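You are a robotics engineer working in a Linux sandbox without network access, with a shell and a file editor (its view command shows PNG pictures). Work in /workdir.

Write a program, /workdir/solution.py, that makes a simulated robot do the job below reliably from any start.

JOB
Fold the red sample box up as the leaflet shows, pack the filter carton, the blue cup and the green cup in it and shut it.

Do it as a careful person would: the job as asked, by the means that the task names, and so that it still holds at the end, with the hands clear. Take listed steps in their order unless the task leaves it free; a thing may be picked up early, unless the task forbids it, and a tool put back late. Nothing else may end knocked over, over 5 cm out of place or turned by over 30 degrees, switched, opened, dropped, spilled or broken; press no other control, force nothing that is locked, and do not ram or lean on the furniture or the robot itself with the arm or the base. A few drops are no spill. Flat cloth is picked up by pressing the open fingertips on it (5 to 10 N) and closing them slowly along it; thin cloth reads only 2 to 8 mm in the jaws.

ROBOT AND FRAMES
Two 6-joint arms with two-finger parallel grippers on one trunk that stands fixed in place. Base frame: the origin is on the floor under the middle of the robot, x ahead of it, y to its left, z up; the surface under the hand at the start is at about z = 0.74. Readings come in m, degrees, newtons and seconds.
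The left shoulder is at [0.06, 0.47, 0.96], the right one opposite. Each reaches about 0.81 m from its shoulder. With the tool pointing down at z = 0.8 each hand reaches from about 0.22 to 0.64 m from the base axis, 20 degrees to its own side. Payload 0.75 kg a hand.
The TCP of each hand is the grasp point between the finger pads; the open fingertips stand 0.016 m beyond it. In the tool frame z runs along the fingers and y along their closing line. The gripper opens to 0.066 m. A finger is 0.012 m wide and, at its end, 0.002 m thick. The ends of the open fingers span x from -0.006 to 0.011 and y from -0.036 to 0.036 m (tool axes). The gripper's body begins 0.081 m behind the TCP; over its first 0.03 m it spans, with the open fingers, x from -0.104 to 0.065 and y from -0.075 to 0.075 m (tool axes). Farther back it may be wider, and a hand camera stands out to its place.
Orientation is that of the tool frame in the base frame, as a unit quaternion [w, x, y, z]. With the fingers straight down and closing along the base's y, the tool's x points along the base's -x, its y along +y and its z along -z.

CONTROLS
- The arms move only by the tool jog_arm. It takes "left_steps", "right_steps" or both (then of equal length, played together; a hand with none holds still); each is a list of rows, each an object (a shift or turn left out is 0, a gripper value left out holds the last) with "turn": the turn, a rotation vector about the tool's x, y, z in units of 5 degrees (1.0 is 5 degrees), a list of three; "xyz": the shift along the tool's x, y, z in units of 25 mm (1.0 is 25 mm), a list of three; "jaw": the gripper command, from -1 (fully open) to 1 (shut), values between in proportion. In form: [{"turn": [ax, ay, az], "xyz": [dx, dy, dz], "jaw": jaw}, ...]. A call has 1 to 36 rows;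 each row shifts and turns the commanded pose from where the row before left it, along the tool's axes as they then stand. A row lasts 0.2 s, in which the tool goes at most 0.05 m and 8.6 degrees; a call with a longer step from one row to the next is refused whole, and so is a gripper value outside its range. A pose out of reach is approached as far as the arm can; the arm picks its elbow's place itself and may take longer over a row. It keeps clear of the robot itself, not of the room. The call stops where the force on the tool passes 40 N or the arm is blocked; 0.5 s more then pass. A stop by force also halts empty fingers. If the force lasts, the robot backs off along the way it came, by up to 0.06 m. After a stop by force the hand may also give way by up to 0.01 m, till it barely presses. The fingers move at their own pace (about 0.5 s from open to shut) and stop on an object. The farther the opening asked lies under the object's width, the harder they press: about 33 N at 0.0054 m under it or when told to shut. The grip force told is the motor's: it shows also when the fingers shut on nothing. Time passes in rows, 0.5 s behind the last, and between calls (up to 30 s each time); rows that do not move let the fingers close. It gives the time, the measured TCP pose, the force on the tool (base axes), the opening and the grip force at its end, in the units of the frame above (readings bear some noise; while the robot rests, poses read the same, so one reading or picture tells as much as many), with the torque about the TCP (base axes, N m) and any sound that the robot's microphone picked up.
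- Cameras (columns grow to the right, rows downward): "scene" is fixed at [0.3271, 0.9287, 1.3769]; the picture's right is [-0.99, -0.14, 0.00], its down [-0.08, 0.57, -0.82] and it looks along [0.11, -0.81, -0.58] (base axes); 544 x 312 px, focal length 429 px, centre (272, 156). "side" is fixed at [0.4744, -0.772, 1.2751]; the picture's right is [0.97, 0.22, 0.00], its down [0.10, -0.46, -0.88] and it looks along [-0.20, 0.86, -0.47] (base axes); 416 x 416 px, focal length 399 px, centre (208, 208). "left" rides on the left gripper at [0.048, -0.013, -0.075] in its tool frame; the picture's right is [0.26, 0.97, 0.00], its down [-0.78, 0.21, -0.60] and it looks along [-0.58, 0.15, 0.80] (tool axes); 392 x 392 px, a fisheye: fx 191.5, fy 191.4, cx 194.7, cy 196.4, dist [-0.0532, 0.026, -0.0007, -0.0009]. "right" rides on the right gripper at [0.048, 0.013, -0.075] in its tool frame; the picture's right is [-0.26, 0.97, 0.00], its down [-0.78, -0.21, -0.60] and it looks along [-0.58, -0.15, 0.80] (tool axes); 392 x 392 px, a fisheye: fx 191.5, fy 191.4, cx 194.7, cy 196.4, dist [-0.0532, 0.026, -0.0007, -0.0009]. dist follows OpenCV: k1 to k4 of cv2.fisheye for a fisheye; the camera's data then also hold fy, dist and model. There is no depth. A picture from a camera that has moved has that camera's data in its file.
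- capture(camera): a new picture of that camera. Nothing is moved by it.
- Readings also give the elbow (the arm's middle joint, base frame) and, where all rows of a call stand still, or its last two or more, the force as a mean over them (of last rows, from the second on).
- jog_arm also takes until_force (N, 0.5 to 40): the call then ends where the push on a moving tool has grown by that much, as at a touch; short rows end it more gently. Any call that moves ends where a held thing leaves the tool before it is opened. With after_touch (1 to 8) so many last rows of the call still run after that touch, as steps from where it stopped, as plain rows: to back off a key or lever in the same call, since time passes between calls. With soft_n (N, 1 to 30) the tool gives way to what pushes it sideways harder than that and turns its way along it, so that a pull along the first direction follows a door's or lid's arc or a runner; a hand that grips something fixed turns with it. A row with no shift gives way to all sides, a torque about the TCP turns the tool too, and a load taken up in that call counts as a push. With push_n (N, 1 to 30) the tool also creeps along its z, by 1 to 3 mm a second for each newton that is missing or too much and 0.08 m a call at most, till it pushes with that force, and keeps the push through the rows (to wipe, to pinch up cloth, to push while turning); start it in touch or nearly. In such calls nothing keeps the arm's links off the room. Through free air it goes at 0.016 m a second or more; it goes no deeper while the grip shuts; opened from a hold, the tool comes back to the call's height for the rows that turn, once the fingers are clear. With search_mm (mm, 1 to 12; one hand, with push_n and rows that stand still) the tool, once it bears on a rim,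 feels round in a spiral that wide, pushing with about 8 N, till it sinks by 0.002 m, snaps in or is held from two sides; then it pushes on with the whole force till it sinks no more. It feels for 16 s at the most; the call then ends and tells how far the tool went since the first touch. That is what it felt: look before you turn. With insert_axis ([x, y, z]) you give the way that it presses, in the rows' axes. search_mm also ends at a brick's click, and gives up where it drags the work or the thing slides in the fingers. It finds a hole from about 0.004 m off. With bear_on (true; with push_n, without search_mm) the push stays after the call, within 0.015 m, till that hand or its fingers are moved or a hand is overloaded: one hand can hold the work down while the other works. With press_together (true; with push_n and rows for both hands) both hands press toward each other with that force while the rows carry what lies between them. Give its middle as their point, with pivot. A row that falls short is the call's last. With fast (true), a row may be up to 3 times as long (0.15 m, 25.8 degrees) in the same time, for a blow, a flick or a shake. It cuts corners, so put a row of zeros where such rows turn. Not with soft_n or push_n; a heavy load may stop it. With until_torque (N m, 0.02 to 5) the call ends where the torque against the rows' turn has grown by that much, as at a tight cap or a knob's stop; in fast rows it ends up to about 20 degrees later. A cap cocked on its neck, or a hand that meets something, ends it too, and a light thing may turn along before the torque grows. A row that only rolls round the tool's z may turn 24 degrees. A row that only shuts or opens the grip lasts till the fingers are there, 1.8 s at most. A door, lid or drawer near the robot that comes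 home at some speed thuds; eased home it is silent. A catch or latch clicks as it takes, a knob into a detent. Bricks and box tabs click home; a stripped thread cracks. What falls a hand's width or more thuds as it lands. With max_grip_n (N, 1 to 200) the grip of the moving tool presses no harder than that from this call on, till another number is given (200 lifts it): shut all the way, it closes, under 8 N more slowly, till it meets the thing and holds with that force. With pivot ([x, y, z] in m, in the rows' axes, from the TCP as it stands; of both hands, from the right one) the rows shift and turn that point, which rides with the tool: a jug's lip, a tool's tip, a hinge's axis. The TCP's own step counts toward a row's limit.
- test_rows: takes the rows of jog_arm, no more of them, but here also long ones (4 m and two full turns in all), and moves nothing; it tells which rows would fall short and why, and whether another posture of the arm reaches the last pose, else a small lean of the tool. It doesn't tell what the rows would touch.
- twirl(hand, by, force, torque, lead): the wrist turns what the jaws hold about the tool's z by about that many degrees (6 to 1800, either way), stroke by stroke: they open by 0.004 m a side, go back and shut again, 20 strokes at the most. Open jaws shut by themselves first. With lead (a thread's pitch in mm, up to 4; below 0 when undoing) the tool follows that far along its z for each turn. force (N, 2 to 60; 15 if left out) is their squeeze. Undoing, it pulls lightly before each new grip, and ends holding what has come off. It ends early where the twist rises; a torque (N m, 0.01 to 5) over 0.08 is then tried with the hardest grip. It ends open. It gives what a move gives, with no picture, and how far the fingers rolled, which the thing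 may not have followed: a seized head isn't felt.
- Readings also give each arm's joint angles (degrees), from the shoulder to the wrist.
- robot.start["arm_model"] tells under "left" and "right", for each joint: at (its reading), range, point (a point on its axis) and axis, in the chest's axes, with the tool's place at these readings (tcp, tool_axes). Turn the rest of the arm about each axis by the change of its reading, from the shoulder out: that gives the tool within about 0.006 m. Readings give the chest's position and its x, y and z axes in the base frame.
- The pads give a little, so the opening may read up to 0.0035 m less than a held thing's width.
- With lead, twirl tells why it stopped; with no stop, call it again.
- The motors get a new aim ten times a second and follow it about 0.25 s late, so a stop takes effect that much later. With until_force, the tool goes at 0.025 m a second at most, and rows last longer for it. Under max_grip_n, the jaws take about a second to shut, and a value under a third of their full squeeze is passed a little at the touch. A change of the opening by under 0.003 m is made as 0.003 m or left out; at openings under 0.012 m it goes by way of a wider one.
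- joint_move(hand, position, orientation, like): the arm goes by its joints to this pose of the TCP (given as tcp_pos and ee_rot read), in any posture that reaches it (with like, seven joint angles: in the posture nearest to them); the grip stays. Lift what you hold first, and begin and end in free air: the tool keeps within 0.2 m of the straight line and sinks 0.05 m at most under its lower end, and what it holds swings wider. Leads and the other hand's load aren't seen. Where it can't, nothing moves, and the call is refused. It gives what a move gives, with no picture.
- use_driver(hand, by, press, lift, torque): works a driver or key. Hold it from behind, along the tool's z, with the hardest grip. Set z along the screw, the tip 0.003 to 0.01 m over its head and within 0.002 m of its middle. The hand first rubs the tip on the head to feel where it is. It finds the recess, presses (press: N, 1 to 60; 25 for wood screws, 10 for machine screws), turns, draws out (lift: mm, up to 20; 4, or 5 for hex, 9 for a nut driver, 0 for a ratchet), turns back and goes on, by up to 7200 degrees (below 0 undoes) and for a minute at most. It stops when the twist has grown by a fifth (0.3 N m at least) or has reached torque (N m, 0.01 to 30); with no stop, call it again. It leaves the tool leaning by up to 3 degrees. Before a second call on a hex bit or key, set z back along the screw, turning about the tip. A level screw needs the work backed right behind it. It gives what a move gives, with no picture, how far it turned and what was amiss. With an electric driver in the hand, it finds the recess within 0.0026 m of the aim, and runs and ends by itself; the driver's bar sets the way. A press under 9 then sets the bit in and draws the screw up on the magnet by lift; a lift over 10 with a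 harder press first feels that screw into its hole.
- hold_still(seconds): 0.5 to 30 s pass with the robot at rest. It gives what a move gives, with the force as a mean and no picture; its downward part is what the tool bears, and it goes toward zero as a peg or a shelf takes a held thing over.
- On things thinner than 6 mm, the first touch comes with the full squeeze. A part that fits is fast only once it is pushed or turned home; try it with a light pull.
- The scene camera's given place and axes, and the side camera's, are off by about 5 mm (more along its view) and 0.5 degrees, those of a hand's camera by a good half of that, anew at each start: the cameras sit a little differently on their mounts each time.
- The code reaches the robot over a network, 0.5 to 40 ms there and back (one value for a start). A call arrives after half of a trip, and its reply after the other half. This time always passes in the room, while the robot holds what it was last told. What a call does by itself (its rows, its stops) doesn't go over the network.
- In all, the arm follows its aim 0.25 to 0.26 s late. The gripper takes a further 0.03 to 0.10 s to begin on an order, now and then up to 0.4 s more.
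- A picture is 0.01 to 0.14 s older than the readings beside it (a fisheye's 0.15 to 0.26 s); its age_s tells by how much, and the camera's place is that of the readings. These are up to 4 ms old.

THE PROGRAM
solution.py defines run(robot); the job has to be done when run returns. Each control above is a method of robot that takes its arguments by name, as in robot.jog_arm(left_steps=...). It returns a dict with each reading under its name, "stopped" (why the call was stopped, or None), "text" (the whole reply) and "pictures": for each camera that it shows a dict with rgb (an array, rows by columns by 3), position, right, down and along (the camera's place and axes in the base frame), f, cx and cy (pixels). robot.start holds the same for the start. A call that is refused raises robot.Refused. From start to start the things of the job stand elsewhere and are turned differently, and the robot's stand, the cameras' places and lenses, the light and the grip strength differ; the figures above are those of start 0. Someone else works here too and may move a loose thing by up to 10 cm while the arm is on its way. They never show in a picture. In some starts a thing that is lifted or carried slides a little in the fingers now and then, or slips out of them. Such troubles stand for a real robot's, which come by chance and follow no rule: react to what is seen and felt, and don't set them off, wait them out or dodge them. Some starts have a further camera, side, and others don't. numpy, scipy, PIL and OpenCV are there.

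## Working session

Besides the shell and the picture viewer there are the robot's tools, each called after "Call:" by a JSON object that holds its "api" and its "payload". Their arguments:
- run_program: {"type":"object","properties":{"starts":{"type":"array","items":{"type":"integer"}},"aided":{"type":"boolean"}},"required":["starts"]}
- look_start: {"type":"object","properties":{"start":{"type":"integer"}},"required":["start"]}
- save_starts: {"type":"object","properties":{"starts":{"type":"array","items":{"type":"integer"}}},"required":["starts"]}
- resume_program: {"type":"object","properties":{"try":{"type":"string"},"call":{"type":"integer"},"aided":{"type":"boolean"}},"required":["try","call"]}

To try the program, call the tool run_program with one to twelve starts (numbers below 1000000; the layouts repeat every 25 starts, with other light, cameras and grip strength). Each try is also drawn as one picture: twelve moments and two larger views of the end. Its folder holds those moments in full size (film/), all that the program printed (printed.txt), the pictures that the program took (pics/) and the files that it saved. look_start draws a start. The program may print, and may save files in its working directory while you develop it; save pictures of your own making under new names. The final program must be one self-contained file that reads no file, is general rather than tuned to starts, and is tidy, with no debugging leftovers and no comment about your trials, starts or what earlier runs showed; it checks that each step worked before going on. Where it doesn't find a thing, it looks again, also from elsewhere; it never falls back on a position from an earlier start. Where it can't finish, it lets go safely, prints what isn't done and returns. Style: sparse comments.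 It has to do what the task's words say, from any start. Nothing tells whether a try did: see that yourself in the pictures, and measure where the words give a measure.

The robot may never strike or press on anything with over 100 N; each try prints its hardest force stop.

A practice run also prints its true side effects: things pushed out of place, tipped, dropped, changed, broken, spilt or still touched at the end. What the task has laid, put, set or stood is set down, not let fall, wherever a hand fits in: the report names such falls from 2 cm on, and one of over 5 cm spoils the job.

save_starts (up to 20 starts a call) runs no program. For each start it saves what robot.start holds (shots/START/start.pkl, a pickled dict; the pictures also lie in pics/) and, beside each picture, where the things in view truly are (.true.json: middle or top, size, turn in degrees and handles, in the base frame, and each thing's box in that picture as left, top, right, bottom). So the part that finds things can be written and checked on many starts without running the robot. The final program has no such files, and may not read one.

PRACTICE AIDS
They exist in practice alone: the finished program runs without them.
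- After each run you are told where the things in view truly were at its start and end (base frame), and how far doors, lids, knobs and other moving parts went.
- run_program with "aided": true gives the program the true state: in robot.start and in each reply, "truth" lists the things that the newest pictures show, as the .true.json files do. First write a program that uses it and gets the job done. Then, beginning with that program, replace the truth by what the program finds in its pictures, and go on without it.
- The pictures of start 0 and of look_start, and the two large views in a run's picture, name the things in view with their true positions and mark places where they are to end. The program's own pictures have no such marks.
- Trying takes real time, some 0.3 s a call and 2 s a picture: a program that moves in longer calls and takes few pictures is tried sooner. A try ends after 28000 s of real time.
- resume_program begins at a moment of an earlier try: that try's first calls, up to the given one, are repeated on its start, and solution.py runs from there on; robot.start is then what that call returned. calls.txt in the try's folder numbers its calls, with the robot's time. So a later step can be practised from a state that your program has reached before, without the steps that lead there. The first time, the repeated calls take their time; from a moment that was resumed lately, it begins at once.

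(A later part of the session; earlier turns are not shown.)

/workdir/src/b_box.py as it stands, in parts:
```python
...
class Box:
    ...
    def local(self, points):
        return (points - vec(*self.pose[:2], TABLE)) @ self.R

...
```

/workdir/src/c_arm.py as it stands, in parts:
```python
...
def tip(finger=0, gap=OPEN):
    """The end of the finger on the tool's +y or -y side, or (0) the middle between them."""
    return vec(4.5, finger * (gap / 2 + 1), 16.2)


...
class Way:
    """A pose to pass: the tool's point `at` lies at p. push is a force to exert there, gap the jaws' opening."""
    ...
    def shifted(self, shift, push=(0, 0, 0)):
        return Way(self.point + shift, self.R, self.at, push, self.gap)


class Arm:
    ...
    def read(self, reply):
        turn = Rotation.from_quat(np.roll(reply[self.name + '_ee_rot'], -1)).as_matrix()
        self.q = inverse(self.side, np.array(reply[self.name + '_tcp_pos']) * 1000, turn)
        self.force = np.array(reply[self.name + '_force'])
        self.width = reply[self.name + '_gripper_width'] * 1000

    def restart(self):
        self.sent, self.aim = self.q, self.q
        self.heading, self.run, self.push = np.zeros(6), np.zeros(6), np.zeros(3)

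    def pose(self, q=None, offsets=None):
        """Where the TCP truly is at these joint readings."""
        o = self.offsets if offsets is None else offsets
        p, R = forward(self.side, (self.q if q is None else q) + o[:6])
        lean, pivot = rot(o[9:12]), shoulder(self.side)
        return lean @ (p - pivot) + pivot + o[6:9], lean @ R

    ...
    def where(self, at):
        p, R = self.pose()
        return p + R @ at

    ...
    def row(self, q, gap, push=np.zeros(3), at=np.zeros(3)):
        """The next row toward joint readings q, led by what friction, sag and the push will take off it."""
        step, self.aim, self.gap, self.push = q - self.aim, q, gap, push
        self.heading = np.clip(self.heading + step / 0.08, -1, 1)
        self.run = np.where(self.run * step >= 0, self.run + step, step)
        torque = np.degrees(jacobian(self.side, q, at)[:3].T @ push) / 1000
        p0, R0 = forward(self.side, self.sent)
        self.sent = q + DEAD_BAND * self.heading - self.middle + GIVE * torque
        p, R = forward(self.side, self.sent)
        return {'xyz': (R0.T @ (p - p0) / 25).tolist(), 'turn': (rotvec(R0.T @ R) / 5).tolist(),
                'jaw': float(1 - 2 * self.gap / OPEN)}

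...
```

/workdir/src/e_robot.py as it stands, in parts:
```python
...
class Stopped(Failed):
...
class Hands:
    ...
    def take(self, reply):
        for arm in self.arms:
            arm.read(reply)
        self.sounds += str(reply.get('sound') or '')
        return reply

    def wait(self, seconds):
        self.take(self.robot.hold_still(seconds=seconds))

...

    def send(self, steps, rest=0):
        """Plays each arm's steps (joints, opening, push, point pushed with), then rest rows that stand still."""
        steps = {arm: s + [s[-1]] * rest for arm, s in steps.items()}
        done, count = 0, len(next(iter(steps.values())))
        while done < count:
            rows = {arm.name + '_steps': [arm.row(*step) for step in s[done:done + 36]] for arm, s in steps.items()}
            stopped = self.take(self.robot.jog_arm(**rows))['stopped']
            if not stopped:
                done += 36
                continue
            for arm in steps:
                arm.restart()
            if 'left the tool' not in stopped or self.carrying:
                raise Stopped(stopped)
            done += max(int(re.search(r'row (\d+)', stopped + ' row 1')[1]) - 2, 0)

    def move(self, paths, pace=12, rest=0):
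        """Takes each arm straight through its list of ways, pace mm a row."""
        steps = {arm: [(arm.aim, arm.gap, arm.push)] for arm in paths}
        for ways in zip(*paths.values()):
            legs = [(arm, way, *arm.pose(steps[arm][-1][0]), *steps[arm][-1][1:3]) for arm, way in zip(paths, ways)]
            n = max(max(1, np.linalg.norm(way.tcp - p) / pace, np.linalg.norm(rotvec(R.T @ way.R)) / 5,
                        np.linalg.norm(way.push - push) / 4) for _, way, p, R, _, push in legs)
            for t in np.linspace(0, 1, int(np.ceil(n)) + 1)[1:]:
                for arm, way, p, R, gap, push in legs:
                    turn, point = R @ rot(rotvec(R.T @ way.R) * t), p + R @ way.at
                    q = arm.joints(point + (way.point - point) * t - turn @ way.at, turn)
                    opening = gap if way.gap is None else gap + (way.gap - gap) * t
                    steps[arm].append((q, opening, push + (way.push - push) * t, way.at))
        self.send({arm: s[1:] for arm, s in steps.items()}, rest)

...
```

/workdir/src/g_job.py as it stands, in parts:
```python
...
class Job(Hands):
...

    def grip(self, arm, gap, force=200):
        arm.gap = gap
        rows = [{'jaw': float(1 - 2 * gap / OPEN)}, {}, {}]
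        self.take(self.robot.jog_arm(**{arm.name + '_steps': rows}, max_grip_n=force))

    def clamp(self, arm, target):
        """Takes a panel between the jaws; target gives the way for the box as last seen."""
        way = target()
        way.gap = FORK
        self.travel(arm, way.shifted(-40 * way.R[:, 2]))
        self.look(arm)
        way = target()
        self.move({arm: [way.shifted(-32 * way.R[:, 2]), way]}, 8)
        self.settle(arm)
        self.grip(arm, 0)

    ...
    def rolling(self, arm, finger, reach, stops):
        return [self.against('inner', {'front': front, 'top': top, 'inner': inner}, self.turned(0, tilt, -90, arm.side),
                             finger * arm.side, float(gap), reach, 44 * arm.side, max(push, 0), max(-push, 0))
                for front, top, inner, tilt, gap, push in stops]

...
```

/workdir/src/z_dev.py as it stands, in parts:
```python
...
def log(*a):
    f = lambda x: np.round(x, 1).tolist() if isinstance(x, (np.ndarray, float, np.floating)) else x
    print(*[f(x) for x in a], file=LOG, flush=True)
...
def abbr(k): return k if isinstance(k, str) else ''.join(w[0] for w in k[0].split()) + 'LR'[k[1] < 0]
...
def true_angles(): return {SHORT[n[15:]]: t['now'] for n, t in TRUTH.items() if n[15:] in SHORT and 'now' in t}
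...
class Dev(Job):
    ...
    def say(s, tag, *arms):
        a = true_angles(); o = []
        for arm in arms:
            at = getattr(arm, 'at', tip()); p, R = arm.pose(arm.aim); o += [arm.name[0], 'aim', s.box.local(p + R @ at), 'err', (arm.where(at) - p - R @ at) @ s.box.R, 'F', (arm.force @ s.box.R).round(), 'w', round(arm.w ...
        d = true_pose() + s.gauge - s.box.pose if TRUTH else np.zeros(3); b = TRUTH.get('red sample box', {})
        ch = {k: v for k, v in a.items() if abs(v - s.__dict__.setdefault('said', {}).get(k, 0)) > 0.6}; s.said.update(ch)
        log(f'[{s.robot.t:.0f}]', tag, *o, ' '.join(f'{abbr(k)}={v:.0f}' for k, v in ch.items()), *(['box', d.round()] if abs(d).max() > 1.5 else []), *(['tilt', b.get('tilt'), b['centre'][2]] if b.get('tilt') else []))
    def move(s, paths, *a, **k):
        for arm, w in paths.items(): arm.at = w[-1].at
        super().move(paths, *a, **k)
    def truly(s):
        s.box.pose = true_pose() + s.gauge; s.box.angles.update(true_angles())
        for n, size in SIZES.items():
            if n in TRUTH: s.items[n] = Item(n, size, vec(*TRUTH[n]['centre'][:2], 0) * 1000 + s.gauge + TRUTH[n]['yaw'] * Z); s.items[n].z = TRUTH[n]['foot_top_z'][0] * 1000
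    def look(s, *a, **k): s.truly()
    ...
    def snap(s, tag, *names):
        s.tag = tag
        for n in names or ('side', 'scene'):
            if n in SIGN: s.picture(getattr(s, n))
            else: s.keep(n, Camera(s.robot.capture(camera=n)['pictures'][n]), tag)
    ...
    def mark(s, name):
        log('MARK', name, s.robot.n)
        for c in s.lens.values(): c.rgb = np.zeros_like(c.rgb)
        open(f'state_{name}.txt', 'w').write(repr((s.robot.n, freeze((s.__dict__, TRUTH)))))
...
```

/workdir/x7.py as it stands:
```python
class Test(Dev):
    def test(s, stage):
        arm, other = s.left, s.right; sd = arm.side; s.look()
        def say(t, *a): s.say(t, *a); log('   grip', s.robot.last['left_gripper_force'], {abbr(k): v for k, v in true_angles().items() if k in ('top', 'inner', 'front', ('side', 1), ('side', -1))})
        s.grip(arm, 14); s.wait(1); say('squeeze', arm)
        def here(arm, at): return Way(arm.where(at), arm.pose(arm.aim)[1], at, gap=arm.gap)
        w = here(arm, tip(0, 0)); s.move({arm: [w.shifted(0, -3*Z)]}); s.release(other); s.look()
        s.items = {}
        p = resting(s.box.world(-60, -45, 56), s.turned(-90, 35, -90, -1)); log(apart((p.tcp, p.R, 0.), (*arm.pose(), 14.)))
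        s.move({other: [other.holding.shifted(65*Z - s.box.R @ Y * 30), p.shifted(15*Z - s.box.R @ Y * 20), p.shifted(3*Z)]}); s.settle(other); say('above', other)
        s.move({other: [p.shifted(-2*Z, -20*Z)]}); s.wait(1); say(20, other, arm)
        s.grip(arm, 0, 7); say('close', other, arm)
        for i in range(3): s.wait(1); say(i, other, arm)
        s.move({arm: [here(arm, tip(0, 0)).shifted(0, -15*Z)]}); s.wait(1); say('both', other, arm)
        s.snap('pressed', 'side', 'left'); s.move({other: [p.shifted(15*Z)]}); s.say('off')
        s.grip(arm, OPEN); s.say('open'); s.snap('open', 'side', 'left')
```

```bash
cd /workdir; ./L | sed -E 's/ aim \[[^]]*\]//g; s/\.0//g' | cut -c1-150
```

```text
STOP stopped in row 3 (left hand): the held thing left the tool; the commanded pose is now the measured one
[500] squeeze l err [3.9, 0.4, 5.7] F [12, -6, 1] w 14.8 inner=120 top=48 box [2, 0, 0]
   grip 3 {'inner': 120.4, 'front': 90.3, 'top': 48.4, 'sR': 87.5, 'sL': 87.5}
23.4
[510] above r err [2.6, 6.2, 11.6] F [1, 1, 4] w 0 
   grip 3.3 {'inner': 120.8, 'front': 90.4, 'top': 48, 'sR': 87.5, 'sL': 87.5}
[513] 20 r err [2.6, -1.3, 1.5] F [2, -6, 14] w 0 l err [1.5, -0.1, -1.5] F [-8, 3, 6] w 14.8 inner=120 top=50
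   grip 2.9 {'inner': 119.8, 'front': 90.4, 'top': 49.9, 'sR': 87.6, 'sL': 87.6}
[514] close r err [3, -1.1, 1.1] F [2, -5, 13] w 0 l err [1.4, -0.1, -2.1] F [5, -4, 7] w 12.2 inner=120 top=53
   grip 5 {'inner': 120.4, 'front': 90.4, 'top': 53.2, 'sR': 87.7, 'sL': 87.7}
[516] 0 r err [3.3, -1, 0.9] F [2, -4, 13] w 0 l err [1.2, -0.1, -2.5] F [5, -3, 8] w 11.5 top=55
   grip 5.3 {'inner': 120, 'front': 90.5, 'top': 55.1, 'sR': 87.8, 'sL': 87.8}
[518] 1 r err [3.5, -1.1, 0.8] F [3, -4, 12] w 0 l err [0.7, -0.1, -2.9] F [-9, 4, 5] w 10.4 inner=120 top=57
   grip 4.1 {'inner': 119.7, 'front': 90.4, 'top': 56.9, 'sR': 87.8, 'sL': 87.8}
[519] 2 r err [3.7, -0.9, 0.9] F [3, -4, 12] w 0 l err [0.4, -0.2, -3.4] F [0, -2, 6] w 9.4 top=59 sR=88 sL=88
   grip 5.4 {'inner': 119.3, 'front': 90.5, 'top': 59.2, 'sR': 87.9, 'sL': 87.9}
[522] both r err [4, -1.1, 0.1] F [2, -3, 10] w 0 l err [-1, 0.4, -12.4] F [-8, 4, 10] w 9 inner=111 top=69
   grip 4 {'inner': 111.4, 'front': 90.3, 'top': 68.6, 'sR': 88.3, 'sL': 88.3}
[523] off 
[525] open inner=110 front=89 top=59 box [13, -11, 0]
END 269 524.7 real 22
```

```bash
cd /workdir
python3 - <<'E'
s=open('src/e_robot.py').read()
a=s.index("    def send(self, steps"); b=s.index("    def move(self, paths")
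s=s[:a]+'''    def send(self, steps, rest=0, **options):
        """Plays each arm's steps (joints, opening, push, point pushed with), then rest rows that stand still."""
        steps = {arm: s + [s[-1]] * rest for arm, s in steps.items()}
        done, count = 0, len(next(iter(steps.values())))
        for _ in range(30):
            rows = {arm.name + '_steps': [arm.row(*step) for step in s[done:done + 36]] for arm, s in steps.items()}
            stopped = self.take(self.robot.jog_arm(**rows, **options))['stopped']
            if stopped:
                # A stop drops the commands of both arms. Card that gives way in the jaws causes one, too.
                steps = {arm: steps.get(arm) or [(arm.aim, arm.gap, arm.push, arm.at)] * count for arm in self.arms}
                for arm in self.arms:
                    arm.restart()
                if 'left the tool' not in stopped or self.carrying:
                    break
            done += max(int(re.search(r'row (\\d+)', stopped + ' row 1')[1]) - 1, 0) if stopped else 36
            if done >= count:
                return
        raise Stopped(stopped)

'''+s[b:]
open('src/e_robot.py','w').write(s)
s=open('src/c_arm.py').read()
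s=s.replace("step, self.aim, self.gap, self.push = q - self.aim, q, gap, push","step, self.aim, self.gap, self.push, self.at = q - self.aim, q, gap, push, at")
s=s.replace("self.heading, self.run, self.push = np.zeros(6), np.zeros(6), np.zeros(3)","self.heading, self.run, self.push, self.at = np.zeros(6), np.zeros(6), np.zeros(3), np.zeros(3)")
open('src/c_arm.py','w').write(s)
s=open('src/g_job.py').read()
a=s.index("    def grip(self"); b=s.index("    def clamp")
s=s[:a]+'''    def grip(self, arm, gap, force=200):
        self.send({arm: [(arm.aim, gap, arm.push, arm.at)]}, 2, max_grip_n=force)

'''+s[b:]
open('src/g_job.py','w').write(s)
s=open('src/z_dev.py').read()
a=s.index("    def move(s, paths"); b=s.index("    def truly")
s=s[:a]+s[b:]
s=s.replace("at = getattr(arm, 'at', tip());","at = arm.at;")
open('src/z_dev.py','w').write(s)
E
sed -i 's/sd = arm.side; s.look()/sd = arm.side; s.look(); other.restart()/; s/-20\*Z)\]/-22*Z)]/; s/shifted(0, -15\*Z)/shifted(0, -7*Z)/' x7.py; ./mk x7.py 035 rolled
```

```text
runs/035_start2 MARK rolled 246
```

Call:
{"api": "resume_program", "payload": {"try": "035_start2", "call": 246, "aided": true}}

```text
start 2: the program ran to its end; ended at 524 s after 23 calls; force stops 0; side effects: sample box front is still touched; sample box roll is still touched; picture: runs/039_start2/film.png
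truly, at the start (base frame, m): red sample box middle [0.388, -0.023, 0.741], turned -85.0 degrees; filter carton middle [0.5, 0.246, 0.755], turned 0.0 degrees; red sample box inside top [0.39, -0.023, 0.743], turned -85.0 degrees; blue cup middle [0.348, -0.228, 0.756], turned -110.0 degrees; green cup middle [0.498, -0.216, 0.754], turned 70.0 degrees; red sample box right side middle [0.399, -0.139, 0.741], turned to 0.0 degrees (shut 90.0, open 0.0); red sample box left side middle [0.378, 0.093, 0.741], turned to 0.0 degrees (shut 90.0, open 0.0); red sample box right back ear middle [0.486, -0.131, 0.741], turned to 0.0 degrees (shut 90.0, open 0.0); red sample box left front ear middle [0.289, 0.085, 0.741], turned to -0.0 degrees (shut 90.0, open 0.0); red sample box right front ear middle [0.309, -0.146, 0.741], turned to -0.0 degrees (shut 90.0, open 0.0); red sample box front wall middle [0.3, -0.031, 0.741], turned to -0.0 degrees (shut 90.0, open 0.0); red sample box left back ear middle [0.466, 0.1, 0.741], turned to 0.0 degrees (shut 90.0, open 0.0); red sample box wall top middle [0.272, -0.033, 0.741], turned to -0.0 degrees (shut 90.0, open 0.0); red sample box right lid wing middle [0.572, -0.112, 0.741], turned to 0.0 degrees (shut 90.0, open 0.0); red sample box inner wall middle [0.245, -0.035, 0.741], turned to -0.0 degrees (shut 90.0, open 0.0); red sample box back wall middle [0.477, -0.015, 0.741], turned to -0.0 degrees (shut 90.0, open 0.0)
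truly, at the end (base frame, m): red sample box middle [0.409, -0.056, 0.741], turned -121.0 degrees; filter carton middle [0.5, 0.246, 0.755], turned 0.0 degrees; red sample box inside top [0.411, -0.057, 0.743], turned -121.0 degrees; red sample box left front ear middle [0.39, 0.033, 0.771], turned to 86.5 degrees (shut 90.0, open 0.0); red sample box inner wall middle [0.351, -0.022, 0.796], turned to 69.8 degrees (shut 90.0, open 0.0); red sample box front wall middle [0.342, -0.016, 0.762], turned to 55.5 degrees (shut 90.0, open 0.0); red sample box right front ear middle [0.321, -0.082, 0.771], turned to 85.2 degrees (shut 90.0, open 0.0); red sample box wall top middle [0.331, -0.01, 0.785], turned to 38.3 degrees (shut 90.0, open 0.0); red sample box left side middle [0.458, 0.026, 0.766], turned to 80.1 degrees (shut 90.0, open 0.0); red sample box right side middle [0.36, -0.139, 0.766], turned to 79.9 degrees (shut 90.0, open 0.0); red sample box left back ear middle [0.499, -0.029, 0.77], turned to 84.7 degrees (shut 90.0, open 0.0); red sample box back wall middle [0.486, -0.102, 0.742], turned to 0.0 degrees (shut 90.0, open 0.0); red sample box lid middle [0.557, -0.144, 0.742], turned to -0.0 degrees (shut 90.0, open 0.0); red sample box left lid wing middle [0.614, -0.055, 0.742], turned to 0.4 degrees (shut 90.0, open 0.0); red sample box right lid wing middle [0.506, -0.236, 0.742], turned to 0.6 degrees (shut 90.0, open 0.0); red sample box lid flap middle [0.625, -0.185, 0.742], turned to 0.1 degrees (shut 90.0, open 0.0)
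truly, parts that move: red sample box right side turns from 90 (shut) to 0 (open) degrees: 0 at the start, 0 to 88.3 on the way, 79.9 at the end; red sample box left side turns from 90 (shut) to 0 (open) degrees: 0 at the start, 0 to 88.3 on the way, 80.1 at the end; red sample box right back ear turns from 90 (shut) to 0 (open) degrees: 0 at the start, 0 to 85.2 on the way, 85.1 at the end; red sample box left front ear turns from 90 (shut) to 0 (open) degrees: -0 at the start, -0 to 86.5 on the way, 86.5 at the end; red sample box right front ear turns from 90 (shut) to 0 (open) degrees: -0 at the start, -0 to 85.2 on the way, 85.2 at the end; red sample box front wall turns from 90 (shut) to 0 (open) degrees: -0 at the start, -0 to 90.5 on the way, 55.5 at the end; red sample box left back ear turns from 90 (shut) to 0 (open) degrees: 0 at the start, 0 to 84.8 on the way, 84.7 at the end; red sample box wall top turns from 90 (shut) to 0 (open) degrees: -0 at the start, -0 to 69.1 on the way, 38.3 at the end
```

```bash
cd /workdir; ./L | sed -E 's/ aim \[[^]]*\]//g; s/\.0//g' | cut -c1-150
```

```text
STOP stopped in row 3 (left hand): the held thing left the tool; the commanded pose is now the measured one
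[501] squeeze l err [3.9, 0.5, 5.7] F [-11, 5, 4] w 14.8 top=48 box [2, 0, 0]
   grip 2.8 {'inner': 120.5, 'front': 90.3, 'top': 48.4, 'sR': 87.5, 'sL': 87.5}
23.7
[509] above r err [0.7, -0.3, -0.3] F [1, 1, 3] w 0 top=48 tilt 1 0.7
   grip 3.3 {'inner': 120.7, 'front': 90.3, 'top': 47.7, 'sR': 87.5, 'sL': 87.5}
[512] 20 r err [2.6, -0.3, -0] F [5, -4, 22] w 0 l err [2, 1.2, 1.4] F [-7, 3, 2] w 14.8 inner=106 top=64 sR=88 sL=88
   grip 1.6 {'inner': 106.1, 'front': 90.5, 'top': 63.9, 'sR': 88.1, 'sL': 88.1}
[514] close r err [3, -0.3, -0.5] F [5, -4, 20] w 0 l err [1.4, 1.2, 1.4] F [-7, 2, 3] w 11.5 top=69
   grip 7.5 {'inner': 105.5, 'front': 90.4, 'top': 69, 'sR': 88.3, 'sL': 88.3}
[515] 0 r err [3.1, -0.2, -0.5] F [4, -4, 22] w 0 l err [1.6, 1.2, 1.4] F [-8, 3, 3] w 11.5 
   grip 7.1 {'inner': 105.6, 'front': 90.4, 'top': 69, 'sR': 88.3, 'sL': 88.3}
[517] 1 r err [3.1, -0.2, -0.5] F [5, -5, 22] w 0 l err [1.7, 1.2, 1.4] F [-6, 2, 3] w 11.5 
   grip 7.1 {'inner': 105.7, 'front': 90.4, 'top': 69, 'sR': 88.3, 'sL': 88.3}
[518] 2 r err [3.1, -0.2, -0.5] F [5, -3, 22] w 0 l err [1.7, 1.2, 1.4] F [-6, 3, 3] w 11.5 
   grip 7.2 {'inner': 105.7, 'front': 90.4, 'top': 69, 'sR': 88.3, 'sL': 88.3}
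[520] both r err [3.1, -0.2, -0.5] F [3, -4, 22] w 0 l err [-0.2, 0.1, -0] F [-16, 7, 3] w 11.5 
   grip 6.7 {'inner': 105.9, 'front': 90.3, 'top': 69, 'sR': 88.3, 'sL': 88.3}
[522] off inner=111 box [1, -3, 0]
[524] open inner=70 front=56 top=38 sR=80 sL=80 box [1, -2, 0]
END 269 523.6 real 21
```

```bash
cd /workdir; python3 - <<'E'
s=open('x7.py').read()
a=s.index("        s.grip(arm, 0, 7)"); b=s.index("        s.snap('pressed'")
s=s[:a]+"""        s.mark('pressing')
        for f in (10, 13, 17, 22, 200):
            s.grip(arm, 0, f); s.wait(1); say(f, other, arm)
        s.move({arm: [here(arm, tip(0, 0)).shifted(0, -22*Z)]}); s.wait(1); say('both', other, arm)
"""+s[b:]
open('x7.py','w').write(s)
E
./mk x7.py 035 rolled
```

```text
runs/035_start2 MARK rolled 246
```

Call:
{"api": "resume_program", "payload": {"try": "035_start2", "call": 246, "aided": true}}

```text
start 2: the program ran to its end; ended at 532 s after 29 calls; force stops 0; side effects: sample box is still touched; sample box inner is still touched; picture: runs/040_start2/film.png
truly, at the start (base frame, m): red sample box middle [0.388, -0.023, 0.741], turned -85.0 degrees; filter carton middle [0.5, 0.246, 0.755], turned 0.0 degrees; red sample box inside top [0.39, -0.023, 0.743], turned -85.0 degrees; blue cup middle [0.348, -0.228, 0.756], turned -110.0 degrees; green cup middle [0.498, -0.216, 0.754], turned 70.0 degrees; red sample box right side middle [0.399, -0.139, 0.741], turned to 0.0 degrees (shut 90.0, open 0.0); red sample box left side middle [0.378, 0.093, 0.741], turned to 0.0 degrees (shut 90.0, open 0.0); red sample box right back ear middle [0.486, -0.131, 0.741], turned to 0.0 degrees (shut 90.0, open 0.0); red sample box left front ear middle [0.289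, 0.085, 0.741], turned to -0.0 degrees (shut 90.0, open 0.0); red sample box right front ear middle [0.309, -0.146, 0.741], turned to -0.0 degrees (shut 90.0, open 0.0); red sample box front wall middle [0.3, -0.031, 0.741], turned to -0.0 degrees (shut 90.0, open 0.0); red sample box left back ear middle [0.466, 0.1, 0.741], turned to 0.0 degrees (shut 90.0, open 0.0); red sample box wall top middle [0.272, -0.033, 0.741], turned to -0.0 degrees (shut 90.0, open 0.0); red sample box right lid wing middle [0.572, -0.112, 0.741], turned to 0.0 degrees (shut 90.0, open 0.0); red sample box inner wall middle [0.245, -0.035, 0.741], turned to -0.0 degrees (shut 90.0, open 0.0); red sample box back wall middle [0.477, -0.015, 0.741], turned to -0.0 degrees (shut 90.0, open 0.0)
truly, at the end (base frame, m): red sample box middle [0.408, -0.052, 0.741], turned -120.0 degrees; filter carton middle [0.5, 0.246, 0.755], turned 0.0 degrees; red sample box inside top [0.41, -0.053, 0.743], turned -120.0 degrees; green cup middle [0.417, -0.451, 0.754], turned 42.0 degrees; red sample box front wall middle [0.352, -0.02, 0.766], turned to 86.8 degrees (shut 90.0, open 0.0); red sample box inner wall middle [0.368, -0.029, 0.776], turned to 92.9 degrees (shut 90.0, open 0.0); red sample box wall top middle [0.353, -0.02, 0.793], turned to 51.3 degrees (shut 90.0, open 0.0); red sample box right front ear middle [0.324, -0.077, 0.767], turned to 89.3 degrees (shut 90.0, open 0.0); red sample box left side middle [0.454, 0.028, 0.766], turned to 87.6 degrees (shut 90.0, open 0.0); red sample box right side middle [0.362, -0.132, 0.766], turned to 87.7 degrees (shut 90.0, open 0.0); red sample box left back ear middle [0.496, -0.027, 0.767], turned to 84.6 degrees (shut 90.0, open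 0.0); red sample box back wall middle [0.485, -0.097, 0.742], turned to 0.1 degrees (shut 90.0, open 0.0); red sample box lid middle [0.557, -0.138, 0.742], turned to -0.1 degrees (shut 90.0, open 0.0); red sample box left lid wing middle [0.612, -0.049, 0.742], turned to 0.3 degrees (shut 90.0, open 0.0); red sample box right lid wing middle [0.507, -0.231, 0.742], turned to 0.6 degrees (shut 90.0, open 0.0); red sample box lid flap middle [0.626, -0.178, 0.742], turned to 0.1 degrees (shut 90.0, open 0.0)
truly, parts that move: red sample box right side turns from 90 (shut) to 0 (open) degrees: 0 at the start, 0 to 88.4 on the way, 87.7 at the end; red sample box left side turns from 90 (shut) to 0 (open) degrees: 0 at the start, 0 to 88.4 on the way, 87.6 at the end; red sample box right back ear turns from 90 (shut) to 0 (open) degrees: 0 at the start, 0 to 85.2 on the way, 85 at the end; red sample box left front ear turns from 90 (shut) to 0 (open) degrees: -0 at the start, -0 to -0 on the way, -0 at the end; red sample box right front ear turns from 90 (shut) to 0 (open) degrees: -0 at the start, -0 to 89.3 on the way, 89.3 at the end; red sample box front wall turns from 90 (shut) to 0 (open) degrees: -0 at the start, -0 to 90.5 on the way, 86.8 at the end; red sample box left back ear turns from 90 (shut) to 0 (open) degrees: 0 at the start, 0 to 84.8 on the way, 84.6 at the end; red sample box wall top turns from 90 (shut) to 0 (open) degrees: -0 at the start, -0 to 71.1 on the way, 51.3 at the end
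```

```bash
cd /workdir; ./L | sed -E 's/ aim \[[^]]*\]//g; s/\.0//g' | cut -c1-150 | tail -n +7
```

```text
[512] 20 r err [1.5, 0.8, 0.5] F [5, -2, 21] w 0 l err [2.4, 1.1, 1.4] F [-8, 4, 1] w 14.8 inner=110 top=60 sR=88 sL=88
   grip 1.8 {'inner': 109.5, 'front': 90.5, 'top': 60.2, 'sR': 88, 'sL': 88}
MARK pressing 257
[516] 10 r err [2.6, 0.6, -0.3] F [4, -2, 21] w 0 l err [2.3, 0.9, 1.2] F [7, -4, 1] w 8.6 inner=112 top=68 box [2, -3, -1]
   grip 11.8 {'inner': 111.6, 'front': 90.3, 'top': 68.4, 'sR': 88.3, 'sL': 88.3}
[518] 13 r err [2.6, 0.6, -0.3] F [5, -1, 21] w 0 l err [2.2, 0.8, 1.1] F [6, -2, 2] w 8.6 inner=111 top=69 box [2, -3, -1]
   grip 12.1 {'inner': 110.8, 'front': 90.3, 'top': 69.2, 'sR': 88.3, 'sL': 88.3}
[521] 17 r err [2.3, 0.6, -0.4] F [4, -3, 20] w 0 l err [1.5, 1, 1.1] F [-15, 6, 1] w 8.6 inner=110 top=70 box [2, -2, -1]
   grip 15.8 {'inner': 110, 'front': 90.1, 'top': 70.1, 'sR': 88.3, 'sL': 88.3}
[523] 22 r err [2.3, 0.5, -0.4] F [4, -3, 21] w 0 l err [1.5, 1, 1.1] F [4, -2, 2] w 8.6  box [2, -2, -1]
   grip 19.7 {'inner': 109.8, 'front': 90, 'top': 70.3, 'sR': 88.4, 'sL': 88.4}
[526] 200 r err [2.4, 0.6, -0.4] F [5, -2, 20] w 0 l err [1.4, 1, 1.1] F [4, -2, 1] w 8.3  box [2, -2, -1]
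   grip 33 {'inner': 109.8, 'front': 90, 'top': 70.4, 'sR': 88.4, 'sL': 88.4}
[529] both r err [2.4, 0.6, -0.6] F [5, -2, 20] w 0 l err [0.1, 0.1, -0.1] F [8, -5, 19] w 8.3 inner=109 top=71 back=-0 box [2, -2, -1]
   grip 33.1 {'inner': 109.1, 'front': 90.1, 'top': 71.1, 'sR': 88.4, 'sL': 88.4}
[531] off  box [2, -2, -1]
[532] open inner=93 front=87 top=51 box [0, 2, 1]
END 275 532.2 real 27
```

```bash
cd /workdir; cat > x7.py <<'E'
class Test(Dev):
    def test(s, stage):
        arm, other = s.left, s.right; sd = arm.side; s.robot.n = 246; s.take(s.robot.start); s.look()
        for a in s.arms: a.restart()
        arm.gap = 30.
        def say(t, *a): s.say(t, *a); log('   grip', s.robot.last['left_gripper_force'], {abbr(k): v for k, v in true_angles().items() if k in ('top', 'inner', 'front', ('side', 1), ('side', -1))})
        def here(arm, at): return Way(arm.where(at), arm.pose(arm.aim)[1], at, gap=arm.gap)
        s.move({other: [other.holding.shifted(0, -15*Z)]}); s.mark('led'); log(s.box.local(arm.where(tip(-1, arm.width))))
        for w in s.rolling(arm, -1, 38, ((90, 96, 54, 2, 28, 3), (90, 95, 64, 0, 24, 0))):
            s.move({arm: [w]}, 4); say('down', arm)
        s.grip(arm, 0)
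        for i in range(3): s.wait(1); say(i, arm)
        s.snap('pressed', 'side', 'left')
        s.move({arm: [here(arm, tip(0, 0))]}); s.grip(arm, 25); s.say('open'); s.move({arm: [here(arm, tip(0, 0)).shifted(60*Z)]}); say('out'); s.snap('open', 'side', 'left')
E
./mk x7.py 029 raised
```

```text
runs/029_start2 MARK raised 224
```

Call:
{"api": "resume_program", "payload": {"try": "030_start2", "call": 246, "aided": true}}

```text
start 2: the program ran to its end; ended at 498 s after 16 calls; force stops 0; side effects: sample box is still touched; picture: runs/041_start2/film.png
truly, at the start (base frame, m): red sample box middle [0.388, -0.023, 0.741], turned -85.0 degrees; filter carton middle [0.5, 0.246, 0.755], turned 0.0 degrees; red sample box inside top [0.39, -0.023, 0.743], turned -85.0 degrees; blue cup middle [0.348, -0.228, 0.756], turned -110.0 degrees; green cup middle [0.498, -0.216, 0.754], turned 70.0 degrees; red sample box right side middle [0.399, -0.139, 0.741], turned to 0.0 degrees (shut 90.0, open 0.0); red sample box left side middle [0.378, 0.093, 0.741], turned to 0.0 degrees (shut 90.0, open 0.0); red sample box right back ear middle [0.486, -0.131, 0.741], turned to 0.0 degrees (shut 90.0, open 0.0); red sample box left front ear middle [0.289, 0.085, 0.741], turned to -0.0 degrees (shut 90.0, open 0.0); red sample box right front ear middle [0.309, -0.146, 0.741], turned to -0.0 degrees (shut 90.0, open 0.0); red sample box front wall middle [0.3, -0.031, 0.741], turned to -0.0 degrees (shut 90.0, open 0.0); red sample box left back ear middle [0.466, 0.1, 0.741], turned to 0.0 degrees (shut 90.0, open 0.0); red sample box wall top middle [0.272, -0.033, 0.741], turned to -0.0 degrees (shut 90.0, open 0.0); red sample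 box right lid wing middle [0.572, -0.112, 0.741], turned to 0.0 degrees (shut 90.0, open 0.0); red sample box inner wall middle [0.245, -0.035, 0.741], turned to -0.0 degrees (shut 90.0, open 0.0); red sample box back wall middle [0.477, -0.015, 0.741], turned to -0.0 degrees (shut 90.0, open 0.0)
truly, at the end (base frame, m): red sample box middle [0.401, -0.053, 0.741], turned -123.0 degrees; filter carton middle [0.5, 0.246, 0.755], turned 0.0 degrees; red sample box inside top [0.403, -0.054, 0.743], turned -123.0 degrees; blue cup middle [0.328, -0.451, 0.756], turned -134.0 degrees; red sample box right back ear middle [0.417, -0.145, 0.771], turned to 85.2 degrees (shut 90.0, open 0.0); red sample box right side middle [0.349, -0.134, 0.766], turned to 78.5 degrees (shut 90.0, open 0.0); red sample box inner wall middle [0.339, -0.013, 0.801], turned to 34.3 degrees (shut 90.0, open 0.0); red sample box back wall middle [0.476, -0.101, 0.742], turned to 0.0 degrees (shut 90.0, open 0.0); red sample box left front ear middle [0.385, 0.037, 0.771], turned to 86.4 degrees (shut 90.0, open 0.0); red sample box wall top middle [0.322, -0.002, 0.783], turned to 56.4 degrees (shut 90.0, open 0.0); red sample box right front ear middle [0.312, -0.076, 0.771], turned to 85.9 degrees (shut 90.0, open 0.0); red sample box front wall middle [0.334, -0.01, 0.761], turned to 50.8 degrees (shut 90.0, open 0.0); red sample box left side middle [0.453, 0.028, 0.766], turned to 80.0 degrees (shut 90.0, open 0.0); red sample box left back ear middle [0.492, -0.029, 0.77], turned to 84.8 degrees (shut 90.0, open 0.0); red sample box lid middle [0.546, -0.146, 0.742], turned to -0.0 degrees (shut 90.0, open 0.0); red sample box right lid wing middle [0.492, -0.236, 0.742], turned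 to 0.6 degrees (shut 90.0, open 0.0)
truly, parts that move: red sample box right side turns from 90 (shut) to 0 (open) degrees: 0 at the start, 0 to 90.2 on the way, 78.5 at the end; red sample box left side turns from 90 (shut) to 0 (open) degrees: 0 at the start, 0 to 90.2 on the way, 80 at the end; red sample box right back ear turns from 90 (shut) to 0 (open) degrees: 0 at the start, 0 to 85.3 on the way, 85.2 at the end; red sample box left front ear turns from 90 (shut) to 0 (open) degrees: -0 at the start, -0 to 108.2 on the way, 86.4 at the end; red sample box right front ear turns from 90 (shut) to 0 (open) degrees: -0 at the start, -0 to 106.1 on the way, 85.9 at the end; red sample box front wall turns from 90 (shut) to 0 (open) degrees: -0 at the start, -0 to 93.3 on the way, 50.8 at the end; red sample box left back ear turns from 90 (shut) to 0 (open) degrees: 0 at the start, 0 to 84.9 on the way, 84.8 at the end; red sample box wall top turns from 90 (shut) to 0 (open) degrees: -0 at the start, -0 to 97.9 on the way, 56.4 at the end
```

```bash
cd /workdir; ./L | sed -E 's/\.0//g' | cut -c1-170
```

```text
MARK led 247
[-38.4, 42.7, 23.2]
[485] down l aim [-37.1, 44, 18.4] err [1.5, -1, 5.8] F [16, -7, 2] w 28.4 inner=47 top=97 sR=90 sL=90 feR=90
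   grip 4.5 {'inner': 47.1, 'top': 96.8, 'front': 90.4, 'sR': 90.1, 'sL': 90.1}
STOP stopped in row 1 (left hand): the held thing left the tool; the commanded pose is now the measured one
[487] down l aim [-42.2, 44, 15.6] err [3.8, -0.4, 7.8] F [-10, 3, 8] w 23 inner=55 top=98 box [2, -1, 0]
   grip 5.1 {'inner': 55.1, 'top': 97.8, 'front': 90.5, 'sR': 90.1, 'sL': 90.1}
[490] 0 l aim [-42.2, 44, 15.6] err [3.3, -0.1, 7.6] F [-6, 1, 8] w 19.4 inner=61 top=97 box [2, -1, 0]
   grip 32.3 {'inner': 60.9, 'top': 96.7, 'front': 89.9, 'sR': 90, 'sL': 90}
[491] 1 l aim [-42.2, 44, 15.6] err [3.3, -0.1, 7.6] F [-6, 2, 8] w 19.4  box [3, -1, 0]
   grip 31.3 {'inner': 61.2, 'top': 96.7, 'front': 89.7, 'sR': 90, 'sL': 90}
[493] 2 l aim [-42.2, 44, 15.6] err [3.3, -0.2, 7.6] F [-6, 2, 7] w 19.4 inner=62 box [3, -1, 0]
   grip 31.9 {'inner': 61.5, 'top': 96.6, 'front': 89.6, 'sR': 90, 'sL': 90}
[495] open inner=54 top=93 front=88 sR=89 sL=89 box [3, -1, -1]
STOP stopped in row 5 (left hand): the held thing left the tool; the commanded pose is now the measured one
[498] out inner=34 top=56 front=51 sR=78 sL=80 feR=86 box [2, -1, -1]
   grip 0 {'inner': 34.3, 'top': 56.4, 'front': 50.8, 'sR': 78.5, 'sL': 80}
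END 262 497.8 real 15
```

```bash
cd /workdir && ls && wc -l src/*.py x*.py && cat mk
```

```text
L
__pycache__
log.txt
mk
off.py
old
pics
runs
shots
show.py
solution.py
src
start0
t10.py
t11.py
t12.py
t13.py
t14.py
t15.py
t16.py
t7.py
t8.py
t9.py
tl.py
v
x1.py
x2.py
x3.py
x4.py
x5.py
x6.py
x7.py
  181 src/a_base.py
  140 src/b_box.py
  185 src/c_arm.py
   39 src/d_map.py
  180 src/e_robot.py
  204 src/g_job.py
   76 src/z_dev.py
   41 x1.py
    3 x2.py
   13 x3.py
    7 x4.py
   16 x5.py
    7 x6.py
   14 x7.py
 1106 total
#!/bin/bash
# ./mk test.py [run mark]
cd /workdir; cat src/[a-z]_*.py > solution.py
if [ -n "$2" ]; then d=$(ls -d runs/$2* | tail -1); echo "STATE=$(cat $d/state_$3.txt); STAGE='$3'" >> solution.py; echo $d $(grep "MARK $3 " $d/log.txt); else echo "STATE=None; STAGE=None" >> solution.py; fi
cat $1 >> solution.py; python3 -m py_compile solution.py
```

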